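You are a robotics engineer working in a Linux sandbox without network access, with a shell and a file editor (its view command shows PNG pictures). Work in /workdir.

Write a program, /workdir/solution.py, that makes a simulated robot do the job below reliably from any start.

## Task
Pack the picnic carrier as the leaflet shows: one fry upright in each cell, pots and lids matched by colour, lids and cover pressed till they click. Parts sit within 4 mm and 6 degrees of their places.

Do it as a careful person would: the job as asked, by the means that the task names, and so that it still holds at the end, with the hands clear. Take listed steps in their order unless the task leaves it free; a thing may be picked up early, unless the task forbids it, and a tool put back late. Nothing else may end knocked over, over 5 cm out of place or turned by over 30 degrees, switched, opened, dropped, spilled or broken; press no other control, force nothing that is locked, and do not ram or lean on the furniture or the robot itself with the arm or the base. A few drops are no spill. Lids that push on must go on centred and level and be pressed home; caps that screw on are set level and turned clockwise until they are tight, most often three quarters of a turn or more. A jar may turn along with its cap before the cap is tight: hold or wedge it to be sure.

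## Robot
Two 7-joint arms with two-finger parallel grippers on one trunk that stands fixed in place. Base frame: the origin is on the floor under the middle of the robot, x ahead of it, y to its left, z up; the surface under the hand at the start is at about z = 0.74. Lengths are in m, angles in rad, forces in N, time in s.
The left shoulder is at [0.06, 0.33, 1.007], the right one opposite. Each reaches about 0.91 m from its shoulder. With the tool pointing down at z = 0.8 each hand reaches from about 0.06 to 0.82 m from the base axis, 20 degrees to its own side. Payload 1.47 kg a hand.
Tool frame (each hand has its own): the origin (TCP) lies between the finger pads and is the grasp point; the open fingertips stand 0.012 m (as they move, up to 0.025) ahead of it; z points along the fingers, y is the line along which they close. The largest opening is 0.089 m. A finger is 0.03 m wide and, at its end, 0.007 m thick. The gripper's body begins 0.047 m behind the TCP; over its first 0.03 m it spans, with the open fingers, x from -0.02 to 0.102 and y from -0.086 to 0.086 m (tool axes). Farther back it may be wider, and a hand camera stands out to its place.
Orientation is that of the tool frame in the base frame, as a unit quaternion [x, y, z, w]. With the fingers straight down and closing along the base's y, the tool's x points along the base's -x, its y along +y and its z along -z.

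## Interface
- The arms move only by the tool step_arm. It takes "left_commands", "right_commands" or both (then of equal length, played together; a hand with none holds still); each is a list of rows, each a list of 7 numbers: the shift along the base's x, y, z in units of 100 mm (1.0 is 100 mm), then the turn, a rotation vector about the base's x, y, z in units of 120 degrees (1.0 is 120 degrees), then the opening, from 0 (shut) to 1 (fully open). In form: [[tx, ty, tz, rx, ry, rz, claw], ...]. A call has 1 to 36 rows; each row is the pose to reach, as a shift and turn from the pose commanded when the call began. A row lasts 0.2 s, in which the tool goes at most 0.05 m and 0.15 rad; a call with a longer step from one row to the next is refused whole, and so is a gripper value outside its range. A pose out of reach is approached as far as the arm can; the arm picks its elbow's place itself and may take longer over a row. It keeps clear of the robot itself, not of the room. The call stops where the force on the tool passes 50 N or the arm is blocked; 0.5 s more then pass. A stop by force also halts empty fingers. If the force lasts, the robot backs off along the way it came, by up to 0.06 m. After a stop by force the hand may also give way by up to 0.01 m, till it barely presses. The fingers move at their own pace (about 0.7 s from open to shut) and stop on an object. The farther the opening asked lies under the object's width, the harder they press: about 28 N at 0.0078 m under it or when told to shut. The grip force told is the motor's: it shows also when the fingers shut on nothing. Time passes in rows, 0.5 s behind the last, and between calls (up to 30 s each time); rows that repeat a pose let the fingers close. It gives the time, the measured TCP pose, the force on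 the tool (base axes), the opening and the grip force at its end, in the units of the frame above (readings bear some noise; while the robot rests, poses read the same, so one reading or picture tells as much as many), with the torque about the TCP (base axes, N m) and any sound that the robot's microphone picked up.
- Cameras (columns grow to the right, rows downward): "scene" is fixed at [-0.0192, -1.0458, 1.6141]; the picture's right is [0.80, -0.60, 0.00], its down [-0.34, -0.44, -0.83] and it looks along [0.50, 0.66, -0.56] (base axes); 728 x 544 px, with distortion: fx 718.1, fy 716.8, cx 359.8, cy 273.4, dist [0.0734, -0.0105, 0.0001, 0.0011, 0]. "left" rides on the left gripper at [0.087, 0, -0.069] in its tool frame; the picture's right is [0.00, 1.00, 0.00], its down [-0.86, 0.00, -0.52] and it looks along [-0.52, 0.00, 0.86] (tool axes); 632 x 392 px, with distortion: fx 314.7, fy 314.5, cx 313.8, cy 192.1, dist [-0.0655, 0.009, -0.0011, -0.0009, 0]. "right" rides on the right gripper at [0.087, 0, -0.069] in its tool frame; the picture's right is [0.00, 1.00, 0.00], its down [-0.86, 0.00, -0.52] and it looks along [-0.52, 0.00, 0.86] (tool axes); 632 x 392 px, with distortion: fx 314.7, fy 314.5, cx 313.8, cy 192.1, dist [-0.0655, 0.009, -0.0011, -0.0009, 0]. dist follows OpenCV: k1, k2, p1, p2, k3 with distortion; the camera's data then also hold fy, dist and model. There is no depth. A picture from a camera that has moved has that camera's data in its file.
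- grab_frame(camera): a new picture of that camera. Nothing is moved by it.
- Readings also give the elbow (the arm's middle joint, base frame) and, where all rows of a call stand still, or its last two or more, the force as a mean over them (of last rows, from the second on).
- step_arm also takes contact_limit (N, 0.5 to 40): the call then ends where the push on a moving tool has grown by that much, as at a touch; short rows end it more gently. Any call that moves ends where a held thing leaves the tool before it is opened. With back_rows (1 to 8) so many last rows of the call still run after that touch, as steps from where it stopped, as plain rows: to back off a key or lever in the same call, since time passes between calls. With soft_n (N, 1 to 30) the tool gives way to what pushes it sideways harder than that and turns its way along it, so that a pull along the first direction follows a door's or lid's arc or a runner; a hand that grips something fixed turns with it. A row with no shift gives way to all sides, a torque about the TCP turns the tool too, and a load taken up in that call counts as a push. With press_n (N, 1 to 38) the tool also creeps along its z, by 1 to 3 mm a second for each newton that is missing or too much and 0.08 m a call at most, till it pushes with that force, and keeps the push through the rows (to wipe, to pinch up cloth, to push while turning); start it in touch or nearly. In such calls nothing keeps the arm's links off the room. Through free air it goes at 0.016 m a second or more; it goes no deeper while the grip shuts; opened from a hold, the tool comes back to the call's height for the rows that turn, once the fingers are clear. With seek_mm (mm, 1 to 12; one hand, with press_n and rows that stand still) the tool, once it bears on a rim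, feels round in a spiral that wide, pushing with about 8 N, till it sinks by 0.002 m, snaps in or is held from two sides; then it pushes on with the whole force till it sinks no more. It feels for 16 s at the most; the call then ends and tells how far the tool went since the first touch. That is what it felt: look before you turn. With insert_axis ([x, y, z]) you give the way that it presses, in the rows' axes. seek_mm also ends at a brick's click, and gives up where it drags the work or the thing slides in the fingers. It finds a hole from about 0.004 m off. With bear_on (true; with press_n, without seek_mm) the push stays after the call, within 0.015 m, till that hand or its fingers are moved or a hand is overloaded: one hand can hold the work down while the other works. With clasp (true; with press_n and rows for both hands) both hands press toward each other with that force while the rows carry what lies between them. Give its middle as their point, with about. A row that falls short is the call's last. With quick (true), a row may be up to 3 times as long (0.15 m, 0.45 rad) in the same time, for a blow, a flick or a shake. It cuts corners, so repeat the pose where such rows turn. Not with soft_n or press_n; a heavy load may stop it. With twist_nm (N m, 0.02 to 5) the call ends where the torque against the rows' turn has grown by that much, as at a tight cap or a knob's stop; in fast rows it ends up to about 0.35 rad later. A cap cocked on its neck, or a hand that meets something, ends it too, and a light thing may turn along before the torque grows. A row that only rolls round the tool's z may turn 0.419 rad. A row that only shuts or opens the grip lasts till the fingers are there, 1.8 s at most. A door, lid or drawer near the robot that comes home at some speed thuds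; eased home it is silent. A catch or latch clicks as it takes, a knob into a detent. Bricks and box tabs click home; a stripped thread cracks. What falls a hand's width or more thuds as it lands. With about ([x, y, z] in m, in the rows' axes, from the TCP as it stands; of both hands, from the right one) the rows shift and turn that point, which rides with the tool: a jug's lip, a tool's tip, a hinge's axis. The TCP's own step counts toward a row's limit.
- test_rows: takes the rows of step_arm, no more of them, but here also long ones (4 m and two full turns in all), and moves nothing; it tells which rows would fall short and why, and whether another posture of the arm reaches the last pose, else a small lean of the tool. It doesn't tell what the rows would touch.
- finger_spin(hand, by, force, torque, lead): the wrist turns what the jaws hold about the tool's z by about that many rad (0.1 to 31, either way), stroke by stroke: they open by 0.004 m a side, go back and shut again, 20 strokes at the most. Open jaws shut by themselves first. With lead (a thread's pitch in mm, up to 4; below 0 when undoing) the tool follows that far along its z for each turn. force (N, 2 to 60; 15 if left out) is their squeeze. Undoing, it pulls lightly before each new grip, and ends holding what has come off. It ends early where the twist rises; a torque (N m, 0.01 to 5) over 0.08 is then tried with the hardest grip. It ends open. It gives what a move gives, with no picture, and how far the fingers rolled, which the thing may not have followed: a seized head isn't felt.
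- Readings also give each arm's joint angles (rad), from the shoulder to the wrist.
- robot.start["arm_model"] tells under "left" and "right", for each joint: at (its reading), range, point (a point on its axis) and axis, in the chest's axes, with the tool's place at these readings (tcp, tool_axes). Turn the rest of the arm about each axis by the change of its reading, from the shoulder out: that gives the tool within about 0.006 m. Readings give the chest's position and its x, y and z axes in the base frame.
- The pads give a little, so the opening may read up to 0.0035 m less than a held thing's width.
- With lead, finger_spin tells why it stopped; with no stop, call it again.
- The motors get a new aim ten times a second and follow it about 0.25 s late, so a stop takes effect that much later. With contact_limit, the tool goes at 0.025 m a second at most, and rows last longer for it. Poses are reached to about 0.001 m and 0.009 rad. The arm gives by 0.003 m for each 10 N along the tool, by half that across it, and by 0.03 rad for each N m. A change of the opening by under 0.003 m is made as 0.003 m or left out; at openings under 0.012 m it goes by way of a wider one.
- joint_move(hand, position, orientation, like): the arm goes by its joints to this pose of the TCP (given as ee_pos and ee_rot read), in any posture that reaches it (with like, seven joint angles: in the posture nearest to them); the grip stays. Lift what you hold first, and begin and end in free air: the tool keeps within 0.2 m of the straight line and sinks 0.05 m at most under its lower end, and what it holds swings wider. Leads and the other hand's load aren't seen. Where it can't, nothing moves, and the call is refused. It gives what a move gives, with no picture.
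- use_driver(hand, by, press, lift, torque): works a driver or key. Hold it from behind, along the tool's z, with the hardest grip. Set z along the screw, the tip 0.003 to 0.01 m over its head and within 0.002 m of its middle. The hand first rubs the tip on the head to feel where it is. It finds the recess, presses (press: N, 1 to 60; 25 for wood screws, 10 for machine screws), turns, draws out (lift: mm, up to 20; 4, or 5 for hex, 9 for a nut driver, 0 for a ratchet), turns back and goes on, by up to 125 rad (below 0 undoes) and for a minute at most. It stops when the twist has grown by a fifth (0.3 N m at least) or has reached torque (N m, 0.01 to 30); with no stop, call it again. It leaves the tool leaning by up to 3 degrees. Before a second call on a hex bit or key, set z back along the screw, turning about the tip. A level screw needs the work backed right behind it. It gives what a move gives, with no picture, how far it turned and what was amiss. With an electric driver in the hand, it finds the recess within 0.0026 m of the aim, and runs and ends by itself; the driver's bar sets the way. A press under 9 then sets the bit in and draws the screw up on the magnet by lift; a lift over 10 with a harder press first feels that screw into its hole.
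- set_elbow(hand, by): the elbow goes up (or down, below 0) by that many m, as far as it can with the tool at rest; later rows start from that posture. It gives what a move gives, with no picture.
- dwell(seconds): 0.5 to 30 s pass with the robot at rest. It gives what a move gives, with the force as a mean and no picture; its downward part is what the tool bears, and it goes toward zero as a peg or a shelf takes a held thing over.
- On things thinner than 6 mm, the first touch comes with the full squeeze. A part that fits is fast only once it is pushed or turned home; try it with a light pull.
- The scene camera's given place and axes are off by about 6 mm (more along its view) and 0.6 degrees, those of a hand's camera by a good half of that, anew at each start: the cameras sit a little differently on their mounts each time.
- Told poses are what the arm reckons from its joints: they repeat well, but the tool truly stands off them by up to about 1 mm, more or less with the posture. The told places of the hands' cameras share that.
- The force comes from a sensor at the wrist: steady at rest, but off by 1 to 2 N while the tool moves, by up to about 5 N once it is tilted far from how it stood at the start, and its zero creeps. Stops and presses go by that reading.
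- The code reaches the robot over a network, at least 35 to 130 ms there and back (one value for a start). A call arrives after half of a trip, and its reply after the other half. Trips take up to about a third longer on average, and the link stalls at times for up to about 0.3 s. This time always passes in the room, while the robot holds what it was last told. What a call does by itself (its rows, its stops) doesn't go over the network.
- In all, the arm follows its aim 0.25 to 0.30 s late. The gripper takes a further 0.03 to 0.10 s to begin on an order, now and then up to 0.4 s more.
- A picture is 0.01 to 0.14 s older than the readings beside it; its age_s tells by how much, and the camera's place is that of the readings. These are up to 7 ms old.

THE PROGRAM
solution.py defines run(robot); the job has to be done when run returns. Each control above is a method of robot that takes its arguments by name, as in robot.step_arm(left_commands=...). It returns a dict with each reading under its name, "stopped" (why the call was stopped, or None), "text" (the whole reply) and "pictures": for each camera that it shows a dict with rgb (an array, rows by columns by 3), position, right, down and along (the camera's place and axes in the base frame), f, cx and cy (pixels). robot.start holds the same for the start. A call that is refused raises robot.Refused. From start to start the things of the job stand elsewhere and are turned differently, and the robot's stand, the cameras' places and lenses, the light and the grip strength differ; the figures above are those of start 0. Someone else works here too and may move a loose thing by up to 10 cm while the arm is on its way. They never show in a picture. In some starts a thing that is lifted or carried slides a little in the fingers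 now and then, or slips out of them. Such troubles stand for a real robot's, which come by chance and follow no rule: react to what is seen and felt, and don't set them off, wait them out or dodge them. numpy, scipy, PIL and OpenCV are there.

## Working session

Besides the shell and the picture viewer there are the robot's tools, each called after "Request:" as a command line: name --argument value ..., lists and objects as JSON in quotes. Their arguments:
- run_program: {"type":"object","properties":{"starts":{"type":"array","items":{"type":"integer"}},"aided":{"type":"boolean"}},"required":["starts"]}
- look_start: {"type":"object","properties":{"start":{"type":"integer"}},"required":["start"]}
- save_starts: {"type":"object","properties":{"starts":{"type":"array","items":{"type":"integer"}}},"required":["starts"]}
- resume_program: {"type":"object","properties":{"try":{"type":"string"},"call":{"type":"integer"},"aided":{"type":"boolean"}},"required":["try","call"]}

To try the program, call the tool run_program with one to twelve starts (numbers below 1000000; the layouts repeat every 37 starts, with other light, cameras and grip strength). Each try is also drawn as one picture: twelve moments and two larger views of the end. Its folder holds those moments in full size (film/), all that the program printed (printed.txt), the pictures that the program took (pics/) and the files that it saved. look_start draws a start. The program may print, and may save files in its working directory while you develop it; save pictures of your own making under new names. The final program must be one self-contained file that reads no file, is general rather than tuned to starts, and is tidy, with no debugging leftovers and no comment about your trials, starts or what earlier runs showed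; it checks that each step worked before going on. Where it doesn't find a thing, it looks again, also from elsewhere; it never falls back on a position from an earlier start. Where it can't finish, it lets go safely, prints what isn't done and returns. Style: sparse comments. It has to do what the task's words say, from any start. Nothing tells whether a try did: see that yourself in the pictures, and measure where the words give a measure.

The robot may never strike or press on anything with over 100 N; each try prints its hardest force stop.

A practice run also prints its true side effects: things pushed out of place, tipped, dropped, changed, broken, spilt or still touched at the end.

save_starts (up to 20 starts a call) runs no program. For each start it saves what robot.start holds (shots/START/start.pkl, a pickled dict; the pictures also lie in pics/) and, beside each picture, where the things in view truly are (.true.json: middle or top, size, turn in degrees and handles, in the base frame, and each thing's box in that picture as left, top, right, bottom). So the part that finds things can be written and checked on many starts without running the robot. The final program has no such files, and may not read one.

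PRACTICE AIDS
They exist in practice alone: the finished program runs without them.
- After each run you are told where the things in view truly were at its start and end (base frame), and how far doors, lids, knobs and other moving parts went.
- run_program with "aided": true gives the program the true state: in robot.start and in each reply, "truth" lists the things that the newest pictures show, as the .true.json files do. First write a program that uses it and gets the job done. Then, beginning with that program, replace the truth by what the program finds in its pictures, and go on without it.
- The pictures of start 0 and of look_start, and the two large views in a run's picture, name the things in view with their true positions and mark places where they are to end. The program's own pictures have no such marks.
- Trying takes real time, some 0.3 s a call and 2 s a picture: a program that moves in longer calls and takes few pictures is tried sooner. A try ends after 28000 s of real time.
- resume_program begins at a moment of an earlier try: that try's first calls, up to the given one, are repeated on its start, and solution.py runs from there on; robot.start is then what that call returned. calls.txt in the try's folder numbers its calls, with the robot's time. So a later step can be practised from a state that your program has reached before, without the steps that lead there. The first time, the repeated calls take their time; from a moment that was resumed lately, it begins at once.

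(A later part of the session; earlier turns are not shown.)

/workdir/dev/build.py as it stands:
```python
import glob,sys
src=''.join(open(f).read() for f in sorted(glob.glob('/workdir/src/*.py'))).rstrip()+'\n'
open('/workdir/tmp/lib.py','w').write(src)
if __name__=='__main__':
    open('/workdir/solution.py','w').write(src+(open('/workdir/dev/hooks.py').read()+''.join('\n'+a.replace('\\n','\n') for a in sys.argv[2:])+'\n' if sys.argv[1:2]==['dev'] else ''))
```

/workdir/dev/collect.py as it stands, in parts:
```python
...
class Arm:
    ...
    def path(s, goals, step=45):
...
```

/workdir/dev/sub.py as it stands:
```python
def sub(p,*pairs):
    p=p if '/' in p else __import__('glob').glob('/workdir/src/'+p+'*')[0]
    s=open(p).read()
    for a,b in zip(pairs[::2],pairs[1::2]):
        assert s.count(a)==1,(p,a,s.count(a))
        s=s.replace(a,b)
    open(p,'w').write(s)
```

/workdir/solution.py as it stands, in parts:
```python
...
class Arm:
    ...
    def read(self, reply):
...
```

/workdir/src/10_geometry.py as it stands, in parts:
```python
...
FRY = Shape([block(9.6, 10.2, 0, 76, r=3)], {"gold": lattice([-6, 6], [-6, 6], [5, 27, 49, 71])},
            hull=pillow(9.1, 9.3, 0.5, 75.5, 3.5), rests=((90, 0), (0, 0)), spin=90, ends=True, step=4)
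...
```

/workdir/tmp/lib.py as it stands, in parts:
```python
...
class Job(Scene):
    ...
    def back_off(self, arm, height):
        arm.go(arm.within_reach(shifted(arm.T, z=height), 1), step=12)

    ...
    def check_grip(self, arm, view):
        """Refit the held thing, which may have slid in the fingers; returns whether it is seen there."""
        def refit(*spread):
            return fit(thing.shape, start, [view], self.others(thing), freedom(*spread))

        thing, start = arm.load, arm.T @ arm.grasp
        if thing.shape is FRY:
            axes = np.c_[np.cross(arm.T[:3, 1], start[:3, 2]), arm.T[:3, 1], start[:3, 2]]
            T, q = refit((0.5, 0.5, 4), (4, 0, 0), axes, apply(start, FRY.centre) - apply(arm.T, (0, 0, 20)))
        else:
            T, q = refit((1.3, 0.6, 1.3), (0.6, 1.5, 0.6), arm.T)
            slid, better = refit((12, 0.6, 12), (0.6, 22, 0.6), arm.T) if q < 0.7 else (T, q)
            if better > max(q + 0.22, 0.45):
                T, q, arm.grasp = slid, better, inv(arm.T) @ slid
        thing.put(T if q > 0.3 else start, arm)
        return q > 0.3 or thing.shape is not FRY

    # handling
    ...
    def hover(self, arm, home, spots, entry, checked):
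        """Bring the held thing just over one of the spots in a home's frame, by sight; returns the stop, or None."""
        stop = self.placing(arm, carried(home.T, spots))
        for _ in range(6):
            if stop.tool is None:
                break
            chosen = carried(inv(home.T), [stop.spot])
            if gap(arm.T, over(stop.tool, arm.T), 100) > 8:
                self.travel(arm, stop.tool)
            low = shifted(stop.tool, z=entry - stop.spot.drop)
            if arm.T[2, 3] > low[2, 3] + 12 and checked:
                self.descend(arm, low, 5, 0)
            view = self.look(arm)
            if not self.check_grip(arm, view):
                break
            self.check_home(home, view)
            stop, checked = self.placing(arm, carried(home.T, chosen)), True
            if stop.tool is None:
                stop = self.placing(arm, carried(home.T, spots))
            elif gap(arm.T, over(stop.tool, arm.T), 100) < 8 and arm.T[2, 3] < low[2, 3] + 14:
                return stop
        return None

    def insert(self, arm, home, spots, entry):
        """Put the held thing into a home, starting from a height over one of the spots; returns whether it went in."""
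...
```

```bash
cd /workdir && cp -r src tmp/src_bak4 && cat dev/sub.py && python - <<'E'
import sys; sys.path.insert(0,'dev')
from sub import sub
sub('60', "        return q > 0.3 or thing.shape is not FRY\n", "        return q > 0.3\n",
 """            if not self.check_grip(arm, view):
                break
""", """            if not self.check_grip(arm, view):
                self.back_off(arm, 40)
                break
""")
E
python dev/build.py && cat src/10_geometry.py
```

```text
def sub(p,*pairs):
    p=p if '/' in p else __import__('glob').glob('/workdir/src/'+p+'*')[0]
    s=open(p).read()
    for a,b in zip(pairs[::2],pairs[1::2]):
        assert s.count(a)==1,(p,a,s.count(a))
        s=s.replace(a,b)
    open(p,'w').write(s)
"""Pack the picnic carrier. Lengths are in mm; poses are 4x4 matrices in the robot's base frame."""
from collections import namedtuple
from contextlib import contextmanager, suppress
from copy import copy
from functools import cache
from itertools import combinations, product

import cv2
import numpy as np
from numpy.linalg import inv, norm
from scipy.ndimage import gaussian_filter, gaussian_filter1d, maximum_filter1d
from scipy.spatial.transform import Rotation

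TABLE = 740.0
SPAN = 88.9
UP = np.array([0.0, 0.0, 1.0])


class Trouble(Exception):
    """A step did not work out."""


# ---------------------------------------------------------------- geometry

def rot(vector):
    return Rotation.from_rotvec(vector).as_matrix()


def rotvec(R):
    return Rotation.from_matrix(R[:3, :3]).as_rotvec()


def pose(x=0.0, y=0.0, z=0.0, yaw=0.0, pitch=0.0, roll=0.0):
    T = np.eye(4)
    T[:3, :3] = Rotation.from_euler("ZYX", [yaw, pitch, roll], degrees=True).as_matrix()
    T[:3, 3] = x, y, z
    return T


def apply(T, points):
    return np.asarray(points, float) @ T[:3, :3].T + T[:3, 3]


def shifted(T, x=0.0, y=0.0, z=0.0):
    T = T.copy()
    T[:3, 3] += x, y, z
    return T


def twisted(T, twist, about):
    """T shifted by twist[:3] and turned by twist[3:] about a point."""
    M = np.eye(4)
    M[:3, :3] = rot(twist[3:])
    M[:3, 3] = about + twist[:3] - M[:3, :3] @ about
    return M @ T


def angle(a, b):
    return np.degrees(np.arccos(np.clip(a @ b, -1, 1)))


def heading(T):
    return np.degrees(np.arctan2(T[1, 0], T[0, 0]))


def gap(A, B, lever=50):
    """Distance between two poses, with their turn counted at the end of a lever."""
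    return norm(A[:3, 3] - B[:3, 3]) + lever * norm(rotvec(A @ inv(B)))


def block(hx, hy, z0, z1, x=0.0, y=0.0, r=0.0):
    return x, y, hx, hy, z0, z1, r


def drum(r, z0, z1, x=0.0, y=0.0):
    return block(r, r, z0, z1, x, y, r)


def frame(hx, hy, wall, z0, z1):
    w = wall / 2
    return [b for s in (-1, 1) for b in (block(w, hy, z0, z1, x=s * (hx - w)), block(hx, w, z0, z1, y=s * (hy - w)))]


def outline(hx, hy, z, x=0.0, y=0.0, r=0.0):
    """Closed polyline of a level rectangle with rounded corners."""
    arc = np.linspace(0, np.pi / 2, 1 if r == 0 else 4 if r < 12 else 11)
    points = [(x + sx * (hx - r) + r * np.cos(a), y + sy * (hy - r) + r * np.sin(a), z)
              for k, (sx, sy) in enumerate(((1, 1), (-1, 1), (-1, -1), (1, -1))) for a in arc + k * np.pi / 2]
    return np.array(points + points[:1])


def circle(r, z, x=0.0, y=0.0):
    return outline(r, r, z, x, y, r)


def posts(hx, hy, z0, z1):
    return [np.array([(x, y, z0), (x, y, z1)]) for x in (-hx, hx) for y in (-hy, hy)]


def lathe(*profile):
    return np.vstack([circle(r, z) for r, z in profile])


def pillow(hx, hy, z0, z1, r):
    """Vertices of a box with rounded edges."""
    steps = [(r * (1 - np.sin(a)), r * (1 - np.cos(a))) for a in (0.15, 0.8, np.pi / 2)]
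    return np.vstack([outline(hx - i, hy - i, z, r=r - i) for i, d in steps for z in (z0 + d, z1 - d)])


def pieces(line, step):
    """Middles and directions of the short pieces of a polyline."""
    out = []
    for a, b in zip(line[:-1], line[1:]):
        length = norm(b - a)
        if length > 0.01:
            n = int(length / step) + 1
            out += [[*(a + (b - a) * (k + 0.5) / n), *((b - a) / length)] for k in range(n)]
    return np.array(out)


def lattice(xs, ys, zs):
    return np.array(list(product(xs, ys, zs)), float)


SIDES = np.array([(np.cos(a), np.sin(a), 0) for a in np.arange(16) * np.pi / 8 + 1e-6])
PLANES = np.vstack([SIDES, (1e-6, 0, 1), (1e-6, 0, -1)])


class Shape:
    """A rigid thing: its solids, the edges that show, and where it has which colour."""

    def __init__(self, solids, paint, lines=(), hull=None, clear=(), rests=((0, 0),), spin=180, ends=False, step=5.0):
        self.solids = [*solids, *clear]
        self.colour = next(iter(paint))
        self.paint, self.hull, self.spin, self.ends, self.step = paint, hull, spin, ends, step
        self.rests = [pose(pitch=pitch, roll=roll) for pitch, roll in rests]
        self.prisms = [np.vstack([outline(hx, hy, z, x, y, r) for z in (z0, z1)])
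                       for x, y, hx, hy, z0, z1, r in self.solids]
        self.corners = np.vstack(self.prisms)
        self.centre = (self.corners.max(0) + self.corners.min(0)) / 2
        self.half = self.corners.max(0) - self.centre
        self.radius = norm(self.corners - self.centre, axis=1).max()
        self.bounds = np.array([(prism @ PLANES.T).max(0) - 0.35 - 0.02 * solid[6]
                                for prism, solid in zip(self.prisms, self.solids)])
        self.opaque, self.members = len(solids), [(self, np.eye(4))]
        lines = [line if isinstance(line, tuple) else (line, self.colour) for line in lines]
        marks = [(pieces(np.array(line, float), max(3.0, self.radius / 16)), colour) for line, colour in lines]
        self.lines = np.vstack([np.zeros((0, 6))] + [m for m, _ in marks])
        self.line_colours = np.array([colour for m, colour in marks for _ in m], "U8")
        self.twins = [pose(yaw=a) for a in range(0, 360, spin or 15)]
        self.twins += [twisted(T, np.array([0, 0, 0, np.pi, 0, 0]), self.centre) for T in self.twins if ends]

    def hides(self, T, points, eye, clear=False):
        """Which points the shape at T hides from the eye, counting its clear parts or not."""
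        out = np.zeros(len(points), bool)
        back = inv(T)
        start, ray = apply(back, points), apply(back, eye) - apply(back, points)
        ray /= norm(ray, axis=1)[:, None]
        along = np.maximum(((self.centre - start) * ray).sum(1), 0)
        near = norm(start + ray * along[:, None] - self.centre, axis=1) < self.radius
        rate = (ray[near] @ PLANES.T)[:, None] + 1e-12
        t = (self.bounds[:None if clear else self.opaque] - (start[near] @ PLANES.T)[:, None]) / rate
        enter, leave = np.where(rate < 0, t, 0.3).max(2), np.where(rate > 0, t, 1e9).min(2)
        out[near] = (enter < leave).any(1)
        return out

    def holds(self, T, points):
        """Which points lie inside the shape at T."""
        return ((apply(inv(T), points) @ PLANES.T)[:, None] < self.bounds).all(2).any(1)

    def resting(self, T, floor):
        return shifted(T, z=floor - apply(T, self.corners)[:, 2].min())

    def set_at(self, T, x, y, floor):
        return self.resting(shifted(T, *((x, y) - apply(T, self.centre)[:2])), floor)

    def levelled(self, T):
        """T set straight on the face that the shape stands on."""
        up = T[2, :3] * (abs(T[2, :3]) > 0.17)
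        return twisted(T, np.r_[0, 0, 0, np.cross(T[:3, :3] @ up / norm(up), (0, 0, 1))], apply(T, self.centre))

    def joined(self, members):
        """This shape together with others that sit in it."""
        whole = copy(self)
        whole.members = self.members + members
        whole.paint = self.paint | {part.colour: apply(local, part.paint[part.colour])
                                    for part, local in members if part.colour != "white"}
        return whole

    def chunks(self, T):
        """Convex clouds that make up the shape at T, cut short where it slopes."""
        for prism, solid in zip(self.prisms, self.solids):
            count = 1 + int((solid[5] - solid[4]) / 8 * (0.08 < abs(T[2, 2]) < 0.995))
            low, high = np.split(prism, 2)
            for k in range(count):
                yield apply(T, np.vstack([low + (high - low) * (k + i) / count for i in (0, 1)]))


RINGS = {"white": -55, "purple": 0, "yellow": 55}
LYING = ((0, 0), (0, 90), (0, 180))


def base_shape():
    rings = [(x, 37) for x in RINGS.values()]
    solids = [block(89.8, 70.8, 0, 6), *frame(91, 72, 8, 4, 15.8), *frame(84.3, 65.3, 2, 6, 28),
              block(82, 1.4, 6, 25.5, y=9.6), block(1.4, 36, 6, 25.5, 23.6, -27), block(29, 1.4, 6, 25.5, 53, -16.5),
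              drum(22, 6, 24, 53.6, -40.6), *(drum(25.6, 6, 22, x, y) for x, y in rings)]
    lines = [outline(89.9, 70.9, 0), outline(91, 72, 15.8), outline(82.3, 63.3, 28), circle(22, 24, 53.6, -40.6),
             *((circle(25.6, 22, x, 37), colour) for colour, x in RINGS.items())]
    for s in (-1.4, 1.4):
        lines += [[(-82, 9.6 + s, 25.5), (82, 9.6 + s, 25.5)], [(23.6 + s, -63, 25.5), (23.6 + s, 8, 25.5)],
                  [(26, -16.5 + s, 25.5), (82, -16.5 + s, 25.5)]]
    paint = {"teal": pieces(outline(84, 65, 16), 16)[:, :3]}
    paint.update({colour: circle(23.5, 21, x, 37)[:-1:4] for colour, x in RINGS.items() if colour != "white"})
    return Shape(solids, paint, lines, spin=360, step=9)


def pot_shape(colour):
    profile = (19, 0), (19.8, 2), (21.3, 33), (21.9, 39), (21, 42)
    paint = lathe((19.5, 41), (19.5, 40), (17, 24), (16, 8))[::7]
    return Shape([drum(19.5, 0, 20), drum(21.4, 20, 41.5)], {colour: paint}, [circle(18.4, 42)], lathe(*profile),
                 rests=LYING, spin=0)


def lid_shape(colour):
    profile = (25.3, 0.5), (25.3, 10.5), (24.4, 12)
    return Shape([drum(25.3, 0, 11.6)], {colour: lathe((22, 11), (12, 11))[::5]}, [circle(24.4, 12)], lathe(*profile),
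                 rests=LYING[:2], spin=0)


def divider_shape(half, slots, mouth):
    lines = [[(x + s, y, mouth), (x + s, y, 25)] for x in slots for s in (-1.7, 1.7) for y in (-1.5, 1.5)]
    lines += [[(-half, y, 50), (half, y, 50)] for y in (-1.5, 1.5)]
    lines += 3 * [[(x, -1.5, z), (x, 1.5, z)] for x in (-half, half) for z in (0, 50)]
    paint = np.vstack([lattice(np.linspace(4 - half, half - 4, n), [0], zs) for n, zs in ((5, [6, 28]), (12, [49.9]))])
    return Shape([block(half, 1.5, 0, 50)], {"card": paint},
                 lines, lattice([-half, half], [-1.5, 1.5], [0, 50]), rests=((0, 90),), step=4)


BASE = base_shape()
POTS = {colour: pot_shape(colour) for colour in RINGS}
LIDS = {colour: lid_shape(colour) for colour in RINGS}
LID_FACE = Shape([drum(25.3, 0, 11.6)], {"card": None}, [circle(20, 12)])
LONG = divider_shape(47.5, (-16.5, 16.5), 48)
SHORT = divider_shape(31, (0,), 2)
DIVIDERS = LONG, SHORT
SHAKER = Shape([drum(17, 0, 66)], {"green": lathe((14, 62), (7, 65))[::6], "beige": lathe((12, 12))[::6]},
               [circle(17, 52)], lathe((16.5, 0), (17, 1), (17, 62.3), (13.5, 66)), rests=LYING, spin=0, step=4)
ICE = Shape([block(27, 10, 0, 62, r=4)], {"blue": lattice([-23, 0, 23], [-7, 7], [5, 31, 58])},
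            hull=pillow(27, 10, 0, 62, 4), rests=((0, 0), (0, 90), (90, 0)), ends=True, step=4)
HOLDER = Shape([block(50, 33.5, 0, 4), *frame(51, 34.5, 2.6, 1, 50)],
               {"red": lattice([-47, -16, 16, 47], [-31, 31], [5, 46])},
               [outline(51, 34.5, 50), outline(48.8, 32.3, 50), outline(50.6, 34.1, 1), *posts(51, 34.5, 4, 50)],
               rests=((0, 0), (0, 90), (90, 0), (0, 180)), step=6)
FRY = Shape([block(9.6, 10.2, 0, 76, r=3)], {"gold": lattice([-6, 6], [-6, 6], [5, 27, 49, 71])},
            hull=pillow(9.1, 9.3, 0.5, 75.5, 3.5), rests=((90, 0), (0, 0)), spin=90, ends=True, step=4)
# A fry is a wedge whose only parallel faces lie across its x; these are the radii of its end, every 10 degrees.
FRY_END = [9.4, 9.5, 9.7, 10.2, 10.9, 11.5, 11.6, 11.4, 10.2, 9.3, 9.0, 8.9, 9.1, 9.7, 10.5, 11.0, 10.7, 10.0,
           10.0, 10.4, 10.7, 10.7, 10.9, 10.2, 9.5, 9.2, 9.2, 9.3, 9.8, 11.1, 11.6, 11.0, 10.8, 9.9, 9.3, 9.2]
HANDLE = Shape([block(38.4, 7.5, 82, 104.5, r=2)], {"teal": lattice(np.linspace(-33, 33, 8), [-4, 4], [97])},
               hull=pillow(38.4, 7.5, 82.5, 104.5, 2.5))
COVER = Shape([*HANDLE.solids, *frame(89.1, 70.1, 3.1, 0, 11.5)],
              {"teal": np.vstack([HANDLE.paint["teal"], pieces(outline(88, 69, 6), 30)[:, :3]])},
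              [outline(hx, hx - 19, z) for hx in (89.1, 86) for z in (0, 11.5)], HANDLE.hull,
              clear=[*frame(88.7, 69.7, 2.7, 0, 81.7), block(88.7, 69.7, 79, 81.7)],
              rests=((0, 0), (0, 90), (90, 0), (0, 160)))
SLOTS = 40, 0, -40
RACK = Shape([block(42, 59, 0, 6),
              *(block(42, h, 6, 17.5, y=s * y) for h, y in ((17.5, 20), (8.2, 50.8)) for s in (-1, 1))],
             {"wood": lattice([-36, 0, 36], [-53, -25, -12, 12, 25, 53], [15])},
             [outline(42, 59, 17.5), outline(42, 59, 0),
              *([(-42, y + s, 17.5), (42, y + s, 17.5)] for y in SLOTS for s in (-2.2, 2.2))], step=6)
RAILS = -75.8, -31.8, 31.8, 75.8
TRAY = Shape([block(105, 71, 0, 2), *frame(114, 80, 8, 0, 12.5), *(block(3.5, 70, 0, 12.5, x) for x in RAILS)],
             {"steel": pieces(outline(105, 71, 10), 22)[:, :3]},
             [outline(114, 80, 12.5, r=18), *([(x + s, 15, 12), (x + s, 60, 12)] for x in RAILS for s in (-2.6, 2.6))],
             step=10)
LEAFLET = Shape([block(2, 212, -3, 303, x=2)],
                {"white": np.vstack([lattice([0], np.linspace(-200, 200, 12), [10]),
                                     lattice([0], [-204, 204], [50, 100, 150])])},
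                [[(0, -212, 303), (0, -212, 0), (0, 212, 0), (0, 212, 303)]], rests=((30, 0),), spin=360, step=10)


def tip_depth(opening):
    return np.interp(opening, [0, 22, 49, 70, 89], [24.5, 25, 23, 18.5, 12])


def gripper(opening):
    """Convex pieces of the hand in its tool frame, each between two rectangles (x0, x1, y0, y1, z); fingers first."""
    h, tip = opening / 2, tip_depth(opening)
    y, z = (np.interp(opening, [0, 22, 49, 89], v) for v in ([49, 60, 69, 83], [-38, -43, -50, -70]))
    finger = [((-15, 15, h, h + 6.5, tip), (-15, 15, h, h + 6.5, tip - 8.6)),
              ((-15, 15, h, h + 12, tip - 8.6), (-15, 15, h, h + 12, tip - 38)),
              ((-15, 15, h, h + 16, tip - 38), (-11, 11, h * 0.5 + 5, y, min(z, tip - 55)))]
    finger += [tuple((x0, x1, -y1, -y0, z) for x0, x1, y0, y1, z in piece) for piece in finger]
    return finger + [((-11, 11, -y, y, min(z, -47)), (-11, 11, -y, y, z - 22)),
                     ((-24, 30, -51, 51, -47), (-37, 37, -45, 45, -150)),
                     ((-57, -30, -16, 16, -78), (-57, -30, -16, 16, -118)),
                     ((90, 100, -16, 16, -62), (72, 113, -16, 16, -82)),
                     ((72, 113, -16, 16, -82), (30, 60, -16, 16, -150)),
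                     ((-42, 42, -42, 42, -150), (-48, 48, -48, 48, -260))]


def skin(piece, spacing):
    """Points on the surface of a piece of the hand."""
    (a, b), size = np.array(piece, float), np.abs(np.diff(piece[0][:4]))[::2]
    counts = [int(s / spacing) + 2 for s in (*size, abs(a[4] - b[4]))]
    grid = lattice(*(np.linspace(0, 1, n) for n in counts))
    u, v, w = grid[((grid == 0) | (grid == 1)).any(1)].T
    x0, x1, y0, y1, z = (a + (b - a) * w[:, None]).T
    return np.c_[x0 + (x1 - x0) * u, y0 + (y1 - y0) * v, z]
```

```bash
cd /workdir && cat src/20_vision.py
```

```text
# ---------------------------------------------------------------- vision

# hue, its tolerance, least and greatest saturation; all against the table's colour
COLOURS = {"red": (2, 16, 0.35, 9), "wood": (54, 9, 0.24, 0.58), "gold": (65, 11, 0.3, 0.7), "yellow": (77, 9, 0.48, 9),
           "beige": (73, 10, 0.22, 0.52), "green": (139, 16, 0.28, 9), "teal": (187, 16, 0.15, 9),
           "steel": (223, 16, 0.12, 0.44), "blue": (223, 15, 0.44, 9), "purple": (302, 22, 0.2, 9)}
BLENDS = {"gold": ("gold", "green"), "green": ("green", "beige")}
RANDOM = np.random.default_rng(1)


def ramp(value, low, high):
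    return np.clip((value - low) / (high - low), 0, 1)


def camera_pose(picture):
    u, _, v = np.linalg.svd(np.array([picture["right"], picture["down"], picture["along"]], float).T)
    T = pose(*np.array(picture["position"]) * 1000)
    T[:3, :3] = u @ v
    return T


class View:
    """An undistorted picture of a hand's camera."""

    def __init__(self, picture, arm, haze=0.0):
        self.arm, self.opening, self.shade = arm, arm.width, 0.6 if arm.load else 0.0
        self.K = np.array([[picture["f"], 0, picture["cx"]], [0, picture["fy"], picture["cy"]], [0, 0, 1]])
        self.size = picture["rgb"].shape[1::-1]
        lens = np.array(picture["dist"], float)
        maps = cv2.initUndistortRectifyMap(self.K, lens, None, self.K, self.size, cv2.CV_32F)
        self.rgb = cv2.remap(picture["rgb"], *maps, cv2.INTER_CUBIC, borderMode=cv2.BORDER_REPLICATE)
        if haze:
            self.rgb = np.clip((self.rgb - haze * arm.grey) / (1 - haze), 0, 255).astype(np.uint8)
        self.tool, self.cache = arm.T, {}

    @property
    def T(self):
        return self.tool @ self.arm.camera

    def project(self, points):
        q = apply(inv(self.T), points) @ self.K.T
        return q[..., :2] / np.maximum(q[..., 2:], 1.0)

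    def scale(self, point):
        """Pixels per mm at a point."""
        return self.K[0, 0] / max(apply(inv(self.T), point)[2], 30)

    def lookup(self, image, uv):
        u, v = (np.clip(uv[..., k] + 0.5, 0, self.size[k] - 1).astype(np.int32) for k in (0, 1))
        return image[v, u]

    def sees(self, uv):
        if "free" not in self.cache:
            free = np.zeros(self.size[::-1], np.uint8)
            free[4:-4, 4:-4] = 1
            for piece in gripper(self.opening)[:6]:
                hull = cv2.convexHull(self.project(apply(self.tool, skin(piece, 999))).astype(np.int32))
                cv2.fillConvexPoly(free, hull, 0)
                cv2.polylines(free, [hull], True, 0, 7)
            self.cache["free"] = free > 0
        return self.lookup(self.cache["free"], uv)

    def colour(self, name, blur=0):
        """How well each pixel agrees with a named colour, from 0 to 255."""
        if (name, blur) not in self.cache:
            self.cache[name, blur] = cv2.blur(self.colour(name), (2 * blur + 1,) * 2) if blur else self.classify(name)
        return self.cache[name, blur]

    def classify(self, name):
        if "tone" not in self.cache:
            r, g, b = cv2.split(np.log((cv2.GaussianBlur(self.rgb, (0, 0), 0.8) + np.float32(8)) / (self.arm.grey + 8)))
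            tint = cv2.cartToPolar(r - g, g - b, angleInDegrees=True)
            self.cache["tone"] = np.array([*tint, (r + g + b) / 3], np.float16)
        saturation, hue, light = self.cache["tone"].astype(np.float32)
        if name == "white":
            match = ramp(saturation, 0.24, 0.12) * ramp(light + self.shade, -0.25, 0.3)
        elif name == "pale":
            match = ramp(saturation, 0.3, 0.2) * ramp(light, -1.2, -0.9)
        elif name == "card":
            return np.maximum(self.colour("white"), self.colour("pale") // 2)
        elif name == "table":
            match = ramp(saturation, 0.2, 0.12) * ramp(light, -0.75, -0.55)
        else:
            middle, width, low, high = COLOURS[name]
            match = (ramp(abs((hue - middle + 180) % 360 - 180), 1.4 * width, 0.7 * width)
                     * ramp(saturation, 0.7 * low, 1.1 * low) * ramp(saturation, 1.15 * high, 0.9 * high))
        return (match * 255).astype(np.uint8)

    def visible(self, points, things):
        seen = self.sees(self.project(points))
        for shape, T in things:
            if seen.any():
                seen[seen] = ~shape.hides(T, points[seen], self.T[:3, 3])
        return seen

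    def edges(self, shape, T, others):
        """Visible edge points of a shape with their picture normals, colours, and whether they bound it."""
        points, along = apply(T, shape.lines[:, :3]), shape.lines[:, 3:] @ T[:3, :3].T
        colours, outer = shape.line_colours, np.zeros(len(points), bool)
        if shape.hull is not None:
            cloud = apply(T, shape.hull)
            uv = self.project(cloud)
            order = cv2.convexHull(uv.astype(np.float32), returnPoints=False)[:, 0]
            order = np.r_[order, order[0]]
            way = np.r_[0, np.cumsum(norm(np.diff(uv[order], axis=0), axis=1))]
            count = int(np.clip(way[-1] / 4, 24, 110))
            at = (np.arange(count) + 0.5) / count * way[-1]
            rim, ahead = (np.array([np.interp(at + d, way, c) for c in cloud[order].T]).T for d in (0, 0.05))
            points = np.vstack([points, rim])
            along = np.vstack([along, (ahead - rim) / norm(ahead - rim + 1e-9, axis=1)[:, None]])
            colours, outer = np.r_[colours, [shape.colour] * count], np.r_[outer, np.ones(count, bool)]
        tangent = self.project(points + 0.1 * along) - self.project(points)
        length = norm(tangent, axis=1)
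        seen = self.visible(points, others) & (length > 0.015 * self.scale(T[:3, 3]))
        if (seen & ~outer).any():
            seen[seen & ~outer] = ~shape.hides(T, points[seen & ~outer], self.T[:3, 3])
        normals = tangent[seen, ::-1] * (1, -1) / length[seen, None]
        return points[seen], normals, colours[seen], outer[seen]

    def strays(self, things):
        """Sharp, pale edges that none of the things accounts for, as complex numbers of twice their angle."""
        soft = np.log(cv2.GaussianBlur(self.rgb, (0, 0), 1) + np.float32(40))
        slope = ((cv2.Sobel(soft, -1, 1, 0) + 1j * cv2.Sobel(soft, -1, 0, 1)) ** 2).mean(2)
        size, weight = abs(slope) ** 0.5, cv2.dilate(self.colour("pale"), np.ones((5, 5)))
        for shape, T in things:
            if shape is LEAFLET:
                cv2.fillConvexPoly(weight, cv2.convexHull(self.project(apply(T, shape.corners)).astype(np.int32)), 0)
            for point in self.project(self.edges(shape, T, [other for other in things if other[1] is not T])[0]):
                cv2.circle(weight, point.astype(int).tolist(), 3, 0, -1)
        weight = weight / 255 * self.sees(np.stack(np.meshgrid(*map(np.arange, self.size)), -1))
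        return slope / (abs(slope) + 1e-9) * ramp(size - cv2.blur(size, (9, 9)), 0.025, 0.1) * weight


class Trace:
    """The picture's profiles across the edges that a shape at T would show."""

    def __init__(self, view, shape, T, others, reach):
        self.view = view
        self.points, normals, colours, outer = view.edges(shape, T, others)
        self.offsets = np.arange(-2 * reach, 2 * reach + 1) / 2
        self.count = len(self.points)
        if not self.count:
            return
        uv = view.project(self.points)
        line = uv[:, None] + (np.arange(-2 * reach - 4, 2 * reach + 5) / 2)[:, None] * normals[:, None]
        sideways = normals[:, None, ::-1] * (1.5, -1.5)
        soft = view.rgb.astype(np.float32)
        profile = sum(cv2.remap(soft, (line + k * sideways).astype(np.float32), None, cv2.INTER_CUBIC,
                                borderMode=cv2.BORDER_REPLICATE) for k in (-1, 0, 1)) / 3
        self.slope = norm(gaussian_filter1d(profile, 1.4, axis=1, order=1), axis=2)[:, 4:-4] * 2
        contrast = self.slope / (profile.mean(2)[:, 4:-4] + 40)
        match = np.zeros(line.shape[:2])
        for name in set(colours):
            own = colours == name
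            match[own] = np.max([view.lookup(view.colour(n), line[own]) for n in BLENDS.get(name, [name])], 0) / 255
        inside, outside = match[:, :-8], match[:, 8:]
        border = 0.35 * inside + 0.65 * ramp(inside - outside, 0, 0.4)
        tint = np.where(outer[:, None], border, np.maximum(inside, outside))
        crest = ramp(self.slope / (maximum_filter1d(self.slope, 5, axis=1) + 1e-6), 0.6, 1)
        sharp = contrast ** 2 / (contrast ** 2 + 0.04 ** 2)
        self.evidence = crest * sharp * (0.45 + 0.55 * tint) * view.sees(line[:, 4:-4])
        local = apply(inv(view.T), self.points)
        flat = normals * np.diag(view.K)[:2]
        self.gain = (np.c_[flat, -(flat * local[:, :2]).sum(1) / local[:, 2]] / local[:, 2:]) @ view.T[:3, :3].T

    def jacobian(self, about):
        """Pixels along the normals for each unit of a twist about a point."""
        return np.c_[self.gain, np.cross(self.points - about, self.gain)]

    def peaks(self):
        """Offsets of the likeliest edges and their weights."""
        s = self.slope
        merit = self.evidence[:, 1:-1] * (s[:, 1:-1] >= s[:, :-2]) * (s[:, 1:-1] > s[:, 2:])
        merit = merit * np.sqrt(s[:, 1:-1]) * np.exp(-(self.offsets[1:-1] / self.offsets[-1]) ** 2)
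        i, j = np.arange(self.count), merit.argmax(1) + 1
        bend = np.minimum(s[i, j - 1] - 2 * s[i, j] + s[i, j + 1], -1e-6)
        return self.offsets[j] + 0.25 * (s[i, j - 1] - s[i, j + 1]) / bend, self.evidence[i, j] * (merit.max(1) > 0)

    def support(self):
        middle = len(self.offsets) // 2
        return self.evidence[:, middle - 1:middle + 2].max(1)


def placed(shape, T, others):
    """The members of a shape at T, each with all that may hide it."""
    members = [(part, T @ local) for part, local in shape.members]
    return [(part, at, others + [m for m in members if m[1] is not at]) for part, at in members]


def traces(shape, T, views, others, reach):
    centre = apply(T, shape.centre)
    found = [Trace(v, *member, int(min(45, 2 + reach * v.scale(centre))))
             for v in views for member in placed(shape, T, others)]
    return [t for t in found if t.count > 5]


def freedom(shift, turn, axes=np.eye(3), lever=(0, 0, 0)):
    """Twists, as columns, that span how far a pose may be off: mm and degrees along axes, at the end of a lever."""
    twists = np.kron(np.eye(2), axes[:3, :3]) * np.r_[np.broadcast_to(shift, 3), np.radians(np.broadcast_to(turn, 3))]
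    twists[:3] += np.cross(twists[3:].T, lever).T
    return twists


def sweep(shape, T, views, others, spread):
    """Try many twists within the spread and return the one whose edges the pictures bear out best."""
    centre = apply(T, shape.centre)
    reach = 1.3 * (norm(spread[:3], 2) + 0.7 * shape.radius * norm(spread[3:], 2))
    found = traces(shape, T, views, others, reach)
    best = np.zeros(6)
    rates = [t.jacobian(centre) @ spread for t in found]
    for size in (1, 0.4, 0.15) if found else ():
        tries = np.vstack([best, best + RANDOM.uniform(-size, size, (400, 6))])
        merit = 0
        for t, rate in zip(found, rates):
            slop = max(size * np.sqrt((rate ** 2).sum(1).mean()) / 3, 0.7)
            smooth = gaussian_filter1d(maximum_filter1d(t.evidence, 2 * int(slop / 2) + 1, axis=1), slop, axis=1)
            index = np.clip((rate @ tries.T - t.offsets[0]) * 2 + 0.5, 0, len(t.offsets) - 1).astype(int)
            merit = merit + np.take_along_axis(smooth, index, 1).sum(0)
        best = tries[np.argmax(merit * (1 - 0.015 * (tries ** 2).sum(1)))]
    return best


def solve(rows, offsets, weights, prior):
    """Robust least squares for unknowns in units of their spread, which stand at prior."""
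    step = np.zeros(len(prior))
    for scale in (3, 1.5, 0.8, 0.5, 0.5):
        w = weights / (1 + ((offsets - rows @ step) / scale) ** 2)
        step = np.linalg.solve((rows.T * w) @ rows + 4 * np.eye(len(prior)), (rows.T * w) @ offsets - 4 * prior)
    return step


def fit(shape, start, views, others, spread):
    """The pose near start that fits the pictures, and how well it does, from 0 to 1."""
    T, moved = start, np.zeros(6)
    for size in 1, 0.4, 0.16, 0, 0:
        if size:
            moved += size * sweep(shape, T, views, others, spread * size)
        elif found := traces(shape, T, views, others, 0):
            offsets, weights = np.hstack([t.peaks() for t in found])
            rows = np.vstack([t.jacobian(apply(T, shape.centre)) for t in found]) @ spread
            moved += solve(rows, offsets, weights / max(weights.sum() / 16, 1), moved)
        T = twisted(start, spread @ moved, apply(start, shape.centre))
    return T, quality(shape, T, views, others)


def quality(shape, T, views, others):
    support = np.hstack([[0] * 4] + [t.support() for t in traces(shape, T, views, others, 0)]).mean()
    agree = []
    for part, at, hiding in placed(shape, T, others):
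        for name, points in part.paint.items():
            points = apply(at, points)
            seen = np.hstack([v.lookup(v.colour(name, 1), v.project(points[v.visible(points, hiding)])) for v in views])
            if len(seen):
                seen = np.sort(seen)[len(seen) // 2 * (name == "white"):]
                agree += [seen.mean() / 255] * (2 if name == part.colour else 1)
    return support * ramp(np.mean(agree or [0]), 0, 0.5)


def hunches(shape, views, others, area, stances, table):
    """Poses in an area (x0, x1, y0, y1) and in the given stances at which the colours suggest the shape."""
    step, pad = shape.step, int(shape.radius / shape.step) + 4
    count = (10 if shape.colour in ("white", "card") else 2) + 2 * len(stances)
    xs, ys = (np.arange(area[k] - pad * step, area[k + 1] + pad * step, step) for k in (0, 2))
    grid = np.stack(np.meshgrid(xs, ys, 0, indexing="ij"), -1).reshape(-1, 3)

    @cache
    def layer(name, z):
        points, total, seen = grid + (0, 0, z), 0, 0.1
        for view in views:
            uv = view.project(points)
            sees = view.sees(uv)
            blur = int(np.clip(0.5 * step * view.scale(np.median(points[sees], 0)), 1, 8)) if sees.any() else 1
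            match = view.lookup(view.colour(name, blur), uv) * sees / 255
            sees[match > 0.2] = view.visible(points[match > 0.2], others)
            total, seen = total + match * sees, seen + sees
        return (total / seen).astype(np.float32).reshape(len(xs), len(ys))

    def agreement(name, points):
        cells = np.clip(np.round(points[:, :2] / step).astype(int) + pad, 0, 2 * pad)
        return sum(layer(name, round(z / 7) * 7)[i:len(xs) - 2 * pad + i, j:len(ys) - 2 * pad + j]
                   for (i, j), z in zip(cells, points[:, 2])) / len(points)

    found, on_table = [], table[cells_of(grid)].reshape(len(xs), len(ys))[pad:-pad, pad:-pad] | ~table.any()
    for stance in stances:
        for T in turns(shape, shifted(stance, *-apply(stance, shape.centre)[:2])):
            score = sum(agreement(name, lit(shape, name, T)) for name in shape.paint) / len(shape.paint)
            score -= (0.95 if shape.colour in ("white", "card") else 0.7) * agreement(shape.colour, surround(shape, T))
            tops = np.argwhere((score == cv2.dilate(score, np.ones((5, 5)))) & (score > 0.08) & on_table)
            tops = sorted(tops, key=lambda top: -score[tuple(top)])[:2 * count]
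            found += [(score[i, j], shifted(T, xs[i + pad], ys[j + pad])) for i, j in tops]
    best = []
    for _, T in sorted(found, key=lambda f: -f[0]):
        if all(apart(shape, T, other) > 3 * step for other in best) and not intrudes(shape, T, others):
            best.append(T)
        if len(best) == count:
            break
    return best


def scatter(shape, views, others, area, ground):
    """Poses of a plate in an area, in any stance over a map of the ground, whose rim runs along stray edges."""
    def merit(R, middle):
        total, length, pale = 0, 1, 0
        for view, image in zip(views, images):
            uv = view.project((R @ rim.T).swapaxes(1, 2) + middle[:, None])
            side = np.roll(uv, -1, 1) - uv
            found = view.lookup(image, uv[:, :, None] + side[:, :, None] * np.linspace([0.1], [0.9], 5)).mean(2)
            way = side @ (1, -1j)
            total += (np.clip(-(found * way ** 2).real, 0, abs(way) ** 2) ** 0.5).sum(1)
            length += abs(way).sum(1)
            pale += view.lookup(view.colour("pale", 2), (uv + uv.mean(1, keepdims=True)) / 2).mean(1)
        return total / length * pale * (middle[:, 2] > ground[cells_of(middle)] - 3)

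    rim, count = np.array([(-1, 0, -1), (1, 0, -1), (1, 0, 1), (-1, 0, 1)]) * shape.half, 500000
    angles = RANDOM.uniform(0, 360, count), RANDOM.uniform(0, 100, count).clip(0, 90), RANDOM.choice([0, 90], count)
    R = Rotation.from_euler("ZXY", np.transpose(angles), degrees=True).as_matrix()
    middle = RANDOM.uniform((area[0], area[2], -25), (area[1], area[3], 56), (count, 3))
    middle[:, 2] = middle[:, 2].clip(0) + ground.min() + abs(R[:, 2]) @ shape.half
    edges = [view.strays(others) for view in views]
    for blur, keep in (7, 3000), (6, 1500), (5, 600), (4, 300), (3, 200), (2, 200), (2, 10):
        images = [gaussian_filter(edge, blur) * blur / 1.2 for edge in edges]
        score = np.hstack([merit(R[k:k + 20000], middle[k:k + 20000]) for k in range(0, len(R), 20000)])
        for _ in range(24 * (len(R) < count)):
            turned = rot(RANDOM.normal(0, (blur - 1) / 45, middle.shape)) @ R
            moved = RANDOM.normal(middle, (blur - 1) * 0.7)
            better = (new := merit(turned, moved)) > score
            R[better], middle[better], score[better] = turned[better], moved[better], new[better]
        order = np.argsort(-score)
        order = order[np.sort(np.unique(middle[order] // (13 - blur), axis=0, return_index=True)[1])[:keep]]
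        R, middle = R[order], middle[order]
    return [twisted(pose(*at), np.r_[0, 0, 0, rotvec(turn)], at) @ pose(roll=roll) @ pose(*-shape.centre)
            for turn, at in zip(R, middle) for roll in (0, 180)]


def lit(shape, name, T):
    """Where a shape shows a colour; white is told from the table only on top."""
    points = apply(T, shape.paint[name])
    return points[points[:, 2] >= np.median(points[:, 2]) - 1] if name == "white" and shape is not LEAFLET else points


def intrudes(shape, T, others):
    points, foot = apply(T, shape.paint[shape.colour]), apply(T, [shape.centre - T[2, :3] * (shape.half - 3)])
    return any(other.holds(at, points).mean() > 0.15 or other.holds(at, foot)[0] for other, at in others)


def surround(shape, T):
    """Points just beside a shape, where its colour should have ended."""
    if shape is LEAFLET:
        return apply(T, np.vstack([lattice([0], np.linspace(-200, 200, 6), [-18]),
                                   lattice([0], [-232, 232], [10, 70, 130])]))
    reach = (shape.half / (abs(SIDES @ T[:3, :3]) + 1e-6)).min(1) + 1.5 * shape.step
    return SIDES * reach[:, None] + (*apply(T, shape.centre)[:2], lit(shape, shape.colour, T)[:, 2].mean())


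def table_around(shape, T, views, others):
    """The share of the ground beside a shape that shows as bare table."""
    ring, hiding = surround(shape, T) * (1, 1, 0) + TABLE * UP, [*others, (shape, T)]
    seen = [v.lookup(v.colour("table", 1), v.project(ring[v.visible(ring, hiding)])) for v in views]
    return np.hstack([255, *seen]).mean() / 255


def turns(shape, stance):
    upright = abs(stance[2, 2]) > 0.99
    if shape is LEAFLET:
        yaws = np.arange(-24, 25, 4)
    elif upright and not shape.spin:
        yaws = [0]
    else:
        full = shape.spin if upright else 180 if shape.ends else 360
        yaws = np.linspace(0, full, int(np.radians(full) * shape.radius / shape.step / 2) + 1, endpoint=False)
    return [pose(yaw=yaw) @ stance for yaw in yaws]


def apart(shape, A, B):
    """Roughly how far the farthest point of a shape lies between two poses that may differ by its symmetry."""
    def turn(k):
        return norm(A[:3, k] - B[:3, k]), norm(A[:3, k] + B[:3, k])

    tilt = min(turn(2)) if shape.ends else turn(2)[0]
    spin = 0 if shape.spin < 180 else min(turn(0)) if shape.spin == 180 else turn(0)[0]
    return norm(apply(A, shape.centre) - apply(B, shape.centre)) + max(tilt, spin) * shape.radius


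def best_views(shape, T, views, count=3):
    def merit(view):
        return view.sees(view.project(apply(T, shape.corners))).mean() ** 2 * view.scale(apply(T, shape.centre)) ** 0.5

    return sorted(views, key=merit, reverse=True)[:count]


def search(shape, views, others, guesses, loose):
    """The pose of a shape near one of the guesses that fits the pictures best, and how well it does."""
    def refit(T):
        close = best_views(shape, T, views)
        T, q = fit(shape, T, close, others, spread)
        shown = max(view.visible(apply(T, shape.corners), others).mean() for view in close)
        return T, q * ramp(shown, 0.15, 0.4) * (not intrudes(shape, T, others))

    slop = 1.6 * shape.step
    turn = 1.3 * np.degrees(slop / shape.radius)
    spread = freedom(slop, 1.5 * turn) if loose else freedom((slop, slop, 1), (0, 0, turn))
    found = [(None, 0.0)]
    for T in guesses:
        found.append(refit(T))
        if found[-1][1] > 0.75 and len(shape.rests) == 1 and not loose:
            break
    found += [refit(T) for T, q in sorted(found, key=lambda f: -f[1])[:2] if 0.25 < q < 0.75]
    return max(found, key=lambda f: f[1])


def fry_end(view, T):
    """The pose of a fry's end near T, seen from straight above, and how far its outline is off that of a fry."""
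    _, green, blue = cv2.split(cv2.GaussianBlur(view.rgb, (0, 0), 0.8) / view.arm.grey)
    bearings, yaws = np.arange(0, 360, 5), np.arange(0, 360, 0.5)
    rays = np.c_[np.cos(np.radians(bearings)), np.sin(np.radians(bearings)), 0 * bearings]
    for _ in range(6):
        uv = view.project(apply(T, rays[:, None] * np.arange(0.125, 18, 0.25)[:, None])).astype(np.float32)
        yellow = cv2.remap(green - blue, uv, None, cv2.INTER_LINEAR)
        inside = ramp(yellow / max(np.percentile(yellow[:, :24], 70), 0.15), 0.3, 0.7)
        radii = np.minimum.accumulate(inside, 1).sum(1) / 4
        T = T @ pose(*1.6 * (radii[:, None] * rays).mean(0))
    expected = np.interp(bearings - yaws[:, None], np.arange(0, 360, 10), FRY_END, period=360)
    misfit = np.sqrt(((radii - expected) ** 2).mean(1))
    return T @ pose(yaw=yaws[misfit.argmin()]) @ pose(x=-0.3), misfit.min()


def table_grey(views):
    middle = lattice(np.arange(480, 760, 5), np.arange(-300, 400, 5), [TABLE])
    pixels = np.vstack([v.lookup(v.rgb, v.project(middle[v.visible(middle, [])])) for v in views]).astype(np.float32)
    plain = (pixels.min(1) > 50) & (pixels.max(1) < 1.5 * pixels.min(1)) & (pixels[:, 0] > 0.85 * pixels[:, 2])
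    return np.median(pixels[plain], 0)


def calibrate(arm, views, T):
    """Find how the camera sits on its mount from several views of the base near T; returns the base's pose."""
    T = BASE.resting(BASE.levelled(T), TABLE)
    own = [fit(BASE, T, [v], [], freedom((10, 10, 7), (0, 0, 3)))[0] for v in views]
    spread, play, total = freedom((20, 20, 0), (0, 0, 5)), freedom(10, 1.2), np.zeros(12)
    for _ in range(4):
        rows, offsets, weights, centre = [], [], [], apply(T, BASE.centre)
        for view, at in zip(views, own):
            for t in traces(BASE, at, [view], [], 0):
                offset, weight = t.peaks()
                common = apply(T @ inv(at), t.points)
                offsets.append(offset - ((common - t.points) * t.gain).sum(1))
                weights.append(weight)
                rows.append(np.c_[t.jacobian(centre) @ spread,
                                  -t.jacobian(view.T[:3, 3]) @ np.kron(np.eye(2), view.T[:3, :3]) @ play])
        if not rows:
            break
        step = solve(np.vstack(rows), np.hstack(offsets), np.hstack(weights), total)
        total += step
        T = twisted(T, spread @ step[:6], centre)
        arm.camera = twisted(arm.camera, np.kron(np.eye(2), arm.camera[:3, :3]) @ play @ step[6:], arm.camera[:3, 3])
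        own = [T] * len(views)
    return T
```

```bash
cd /workdir
python dev/build.py dev 'MAX_TROUBLE=14' && python -c "import ast;ast.parse(open('solution.py').read())" && cat dev/ck.py
```

```text
"""stdin lines: start  base x y yaw | holder x y yaw | fry x y yaw ... -> offsets from holder cells and from the base's ideal cells"""
import sys,numpy as np
def R(a): a=np.radians(a); return np.array([[np.cos(a),-np.sin(a)],[np.sin(a),np.cos(a)]])
C=np.array([(x,y) for x in (-33,0,33) for y in (-16.5,16.5)])
for l in sys.stdin:
    v=[float(x) for x in l.replace('|',' ').split()]
    if not v: continue
    b,h,*F=np.array(v[1:]).reshape(-1,3); out=[]; w=0
    for f in F:
        p=R(-h[2])@(f[:2]-h[:2]); d=min((p-c for c in C),key=np.linalg.norm)
        p=R(-b[2])@(f[:2]-b[:2])-(-30,-27.5); e=min((p-c for c in C),key=np.linalg.norm)
        out.append('%.1f/%.1f/%+d'%(np.linalg.norm(d),np.linalg.norm(e),(f[2]-h[2]+45)%90-45))
    print(int(v[0]),' '.join(out))
```

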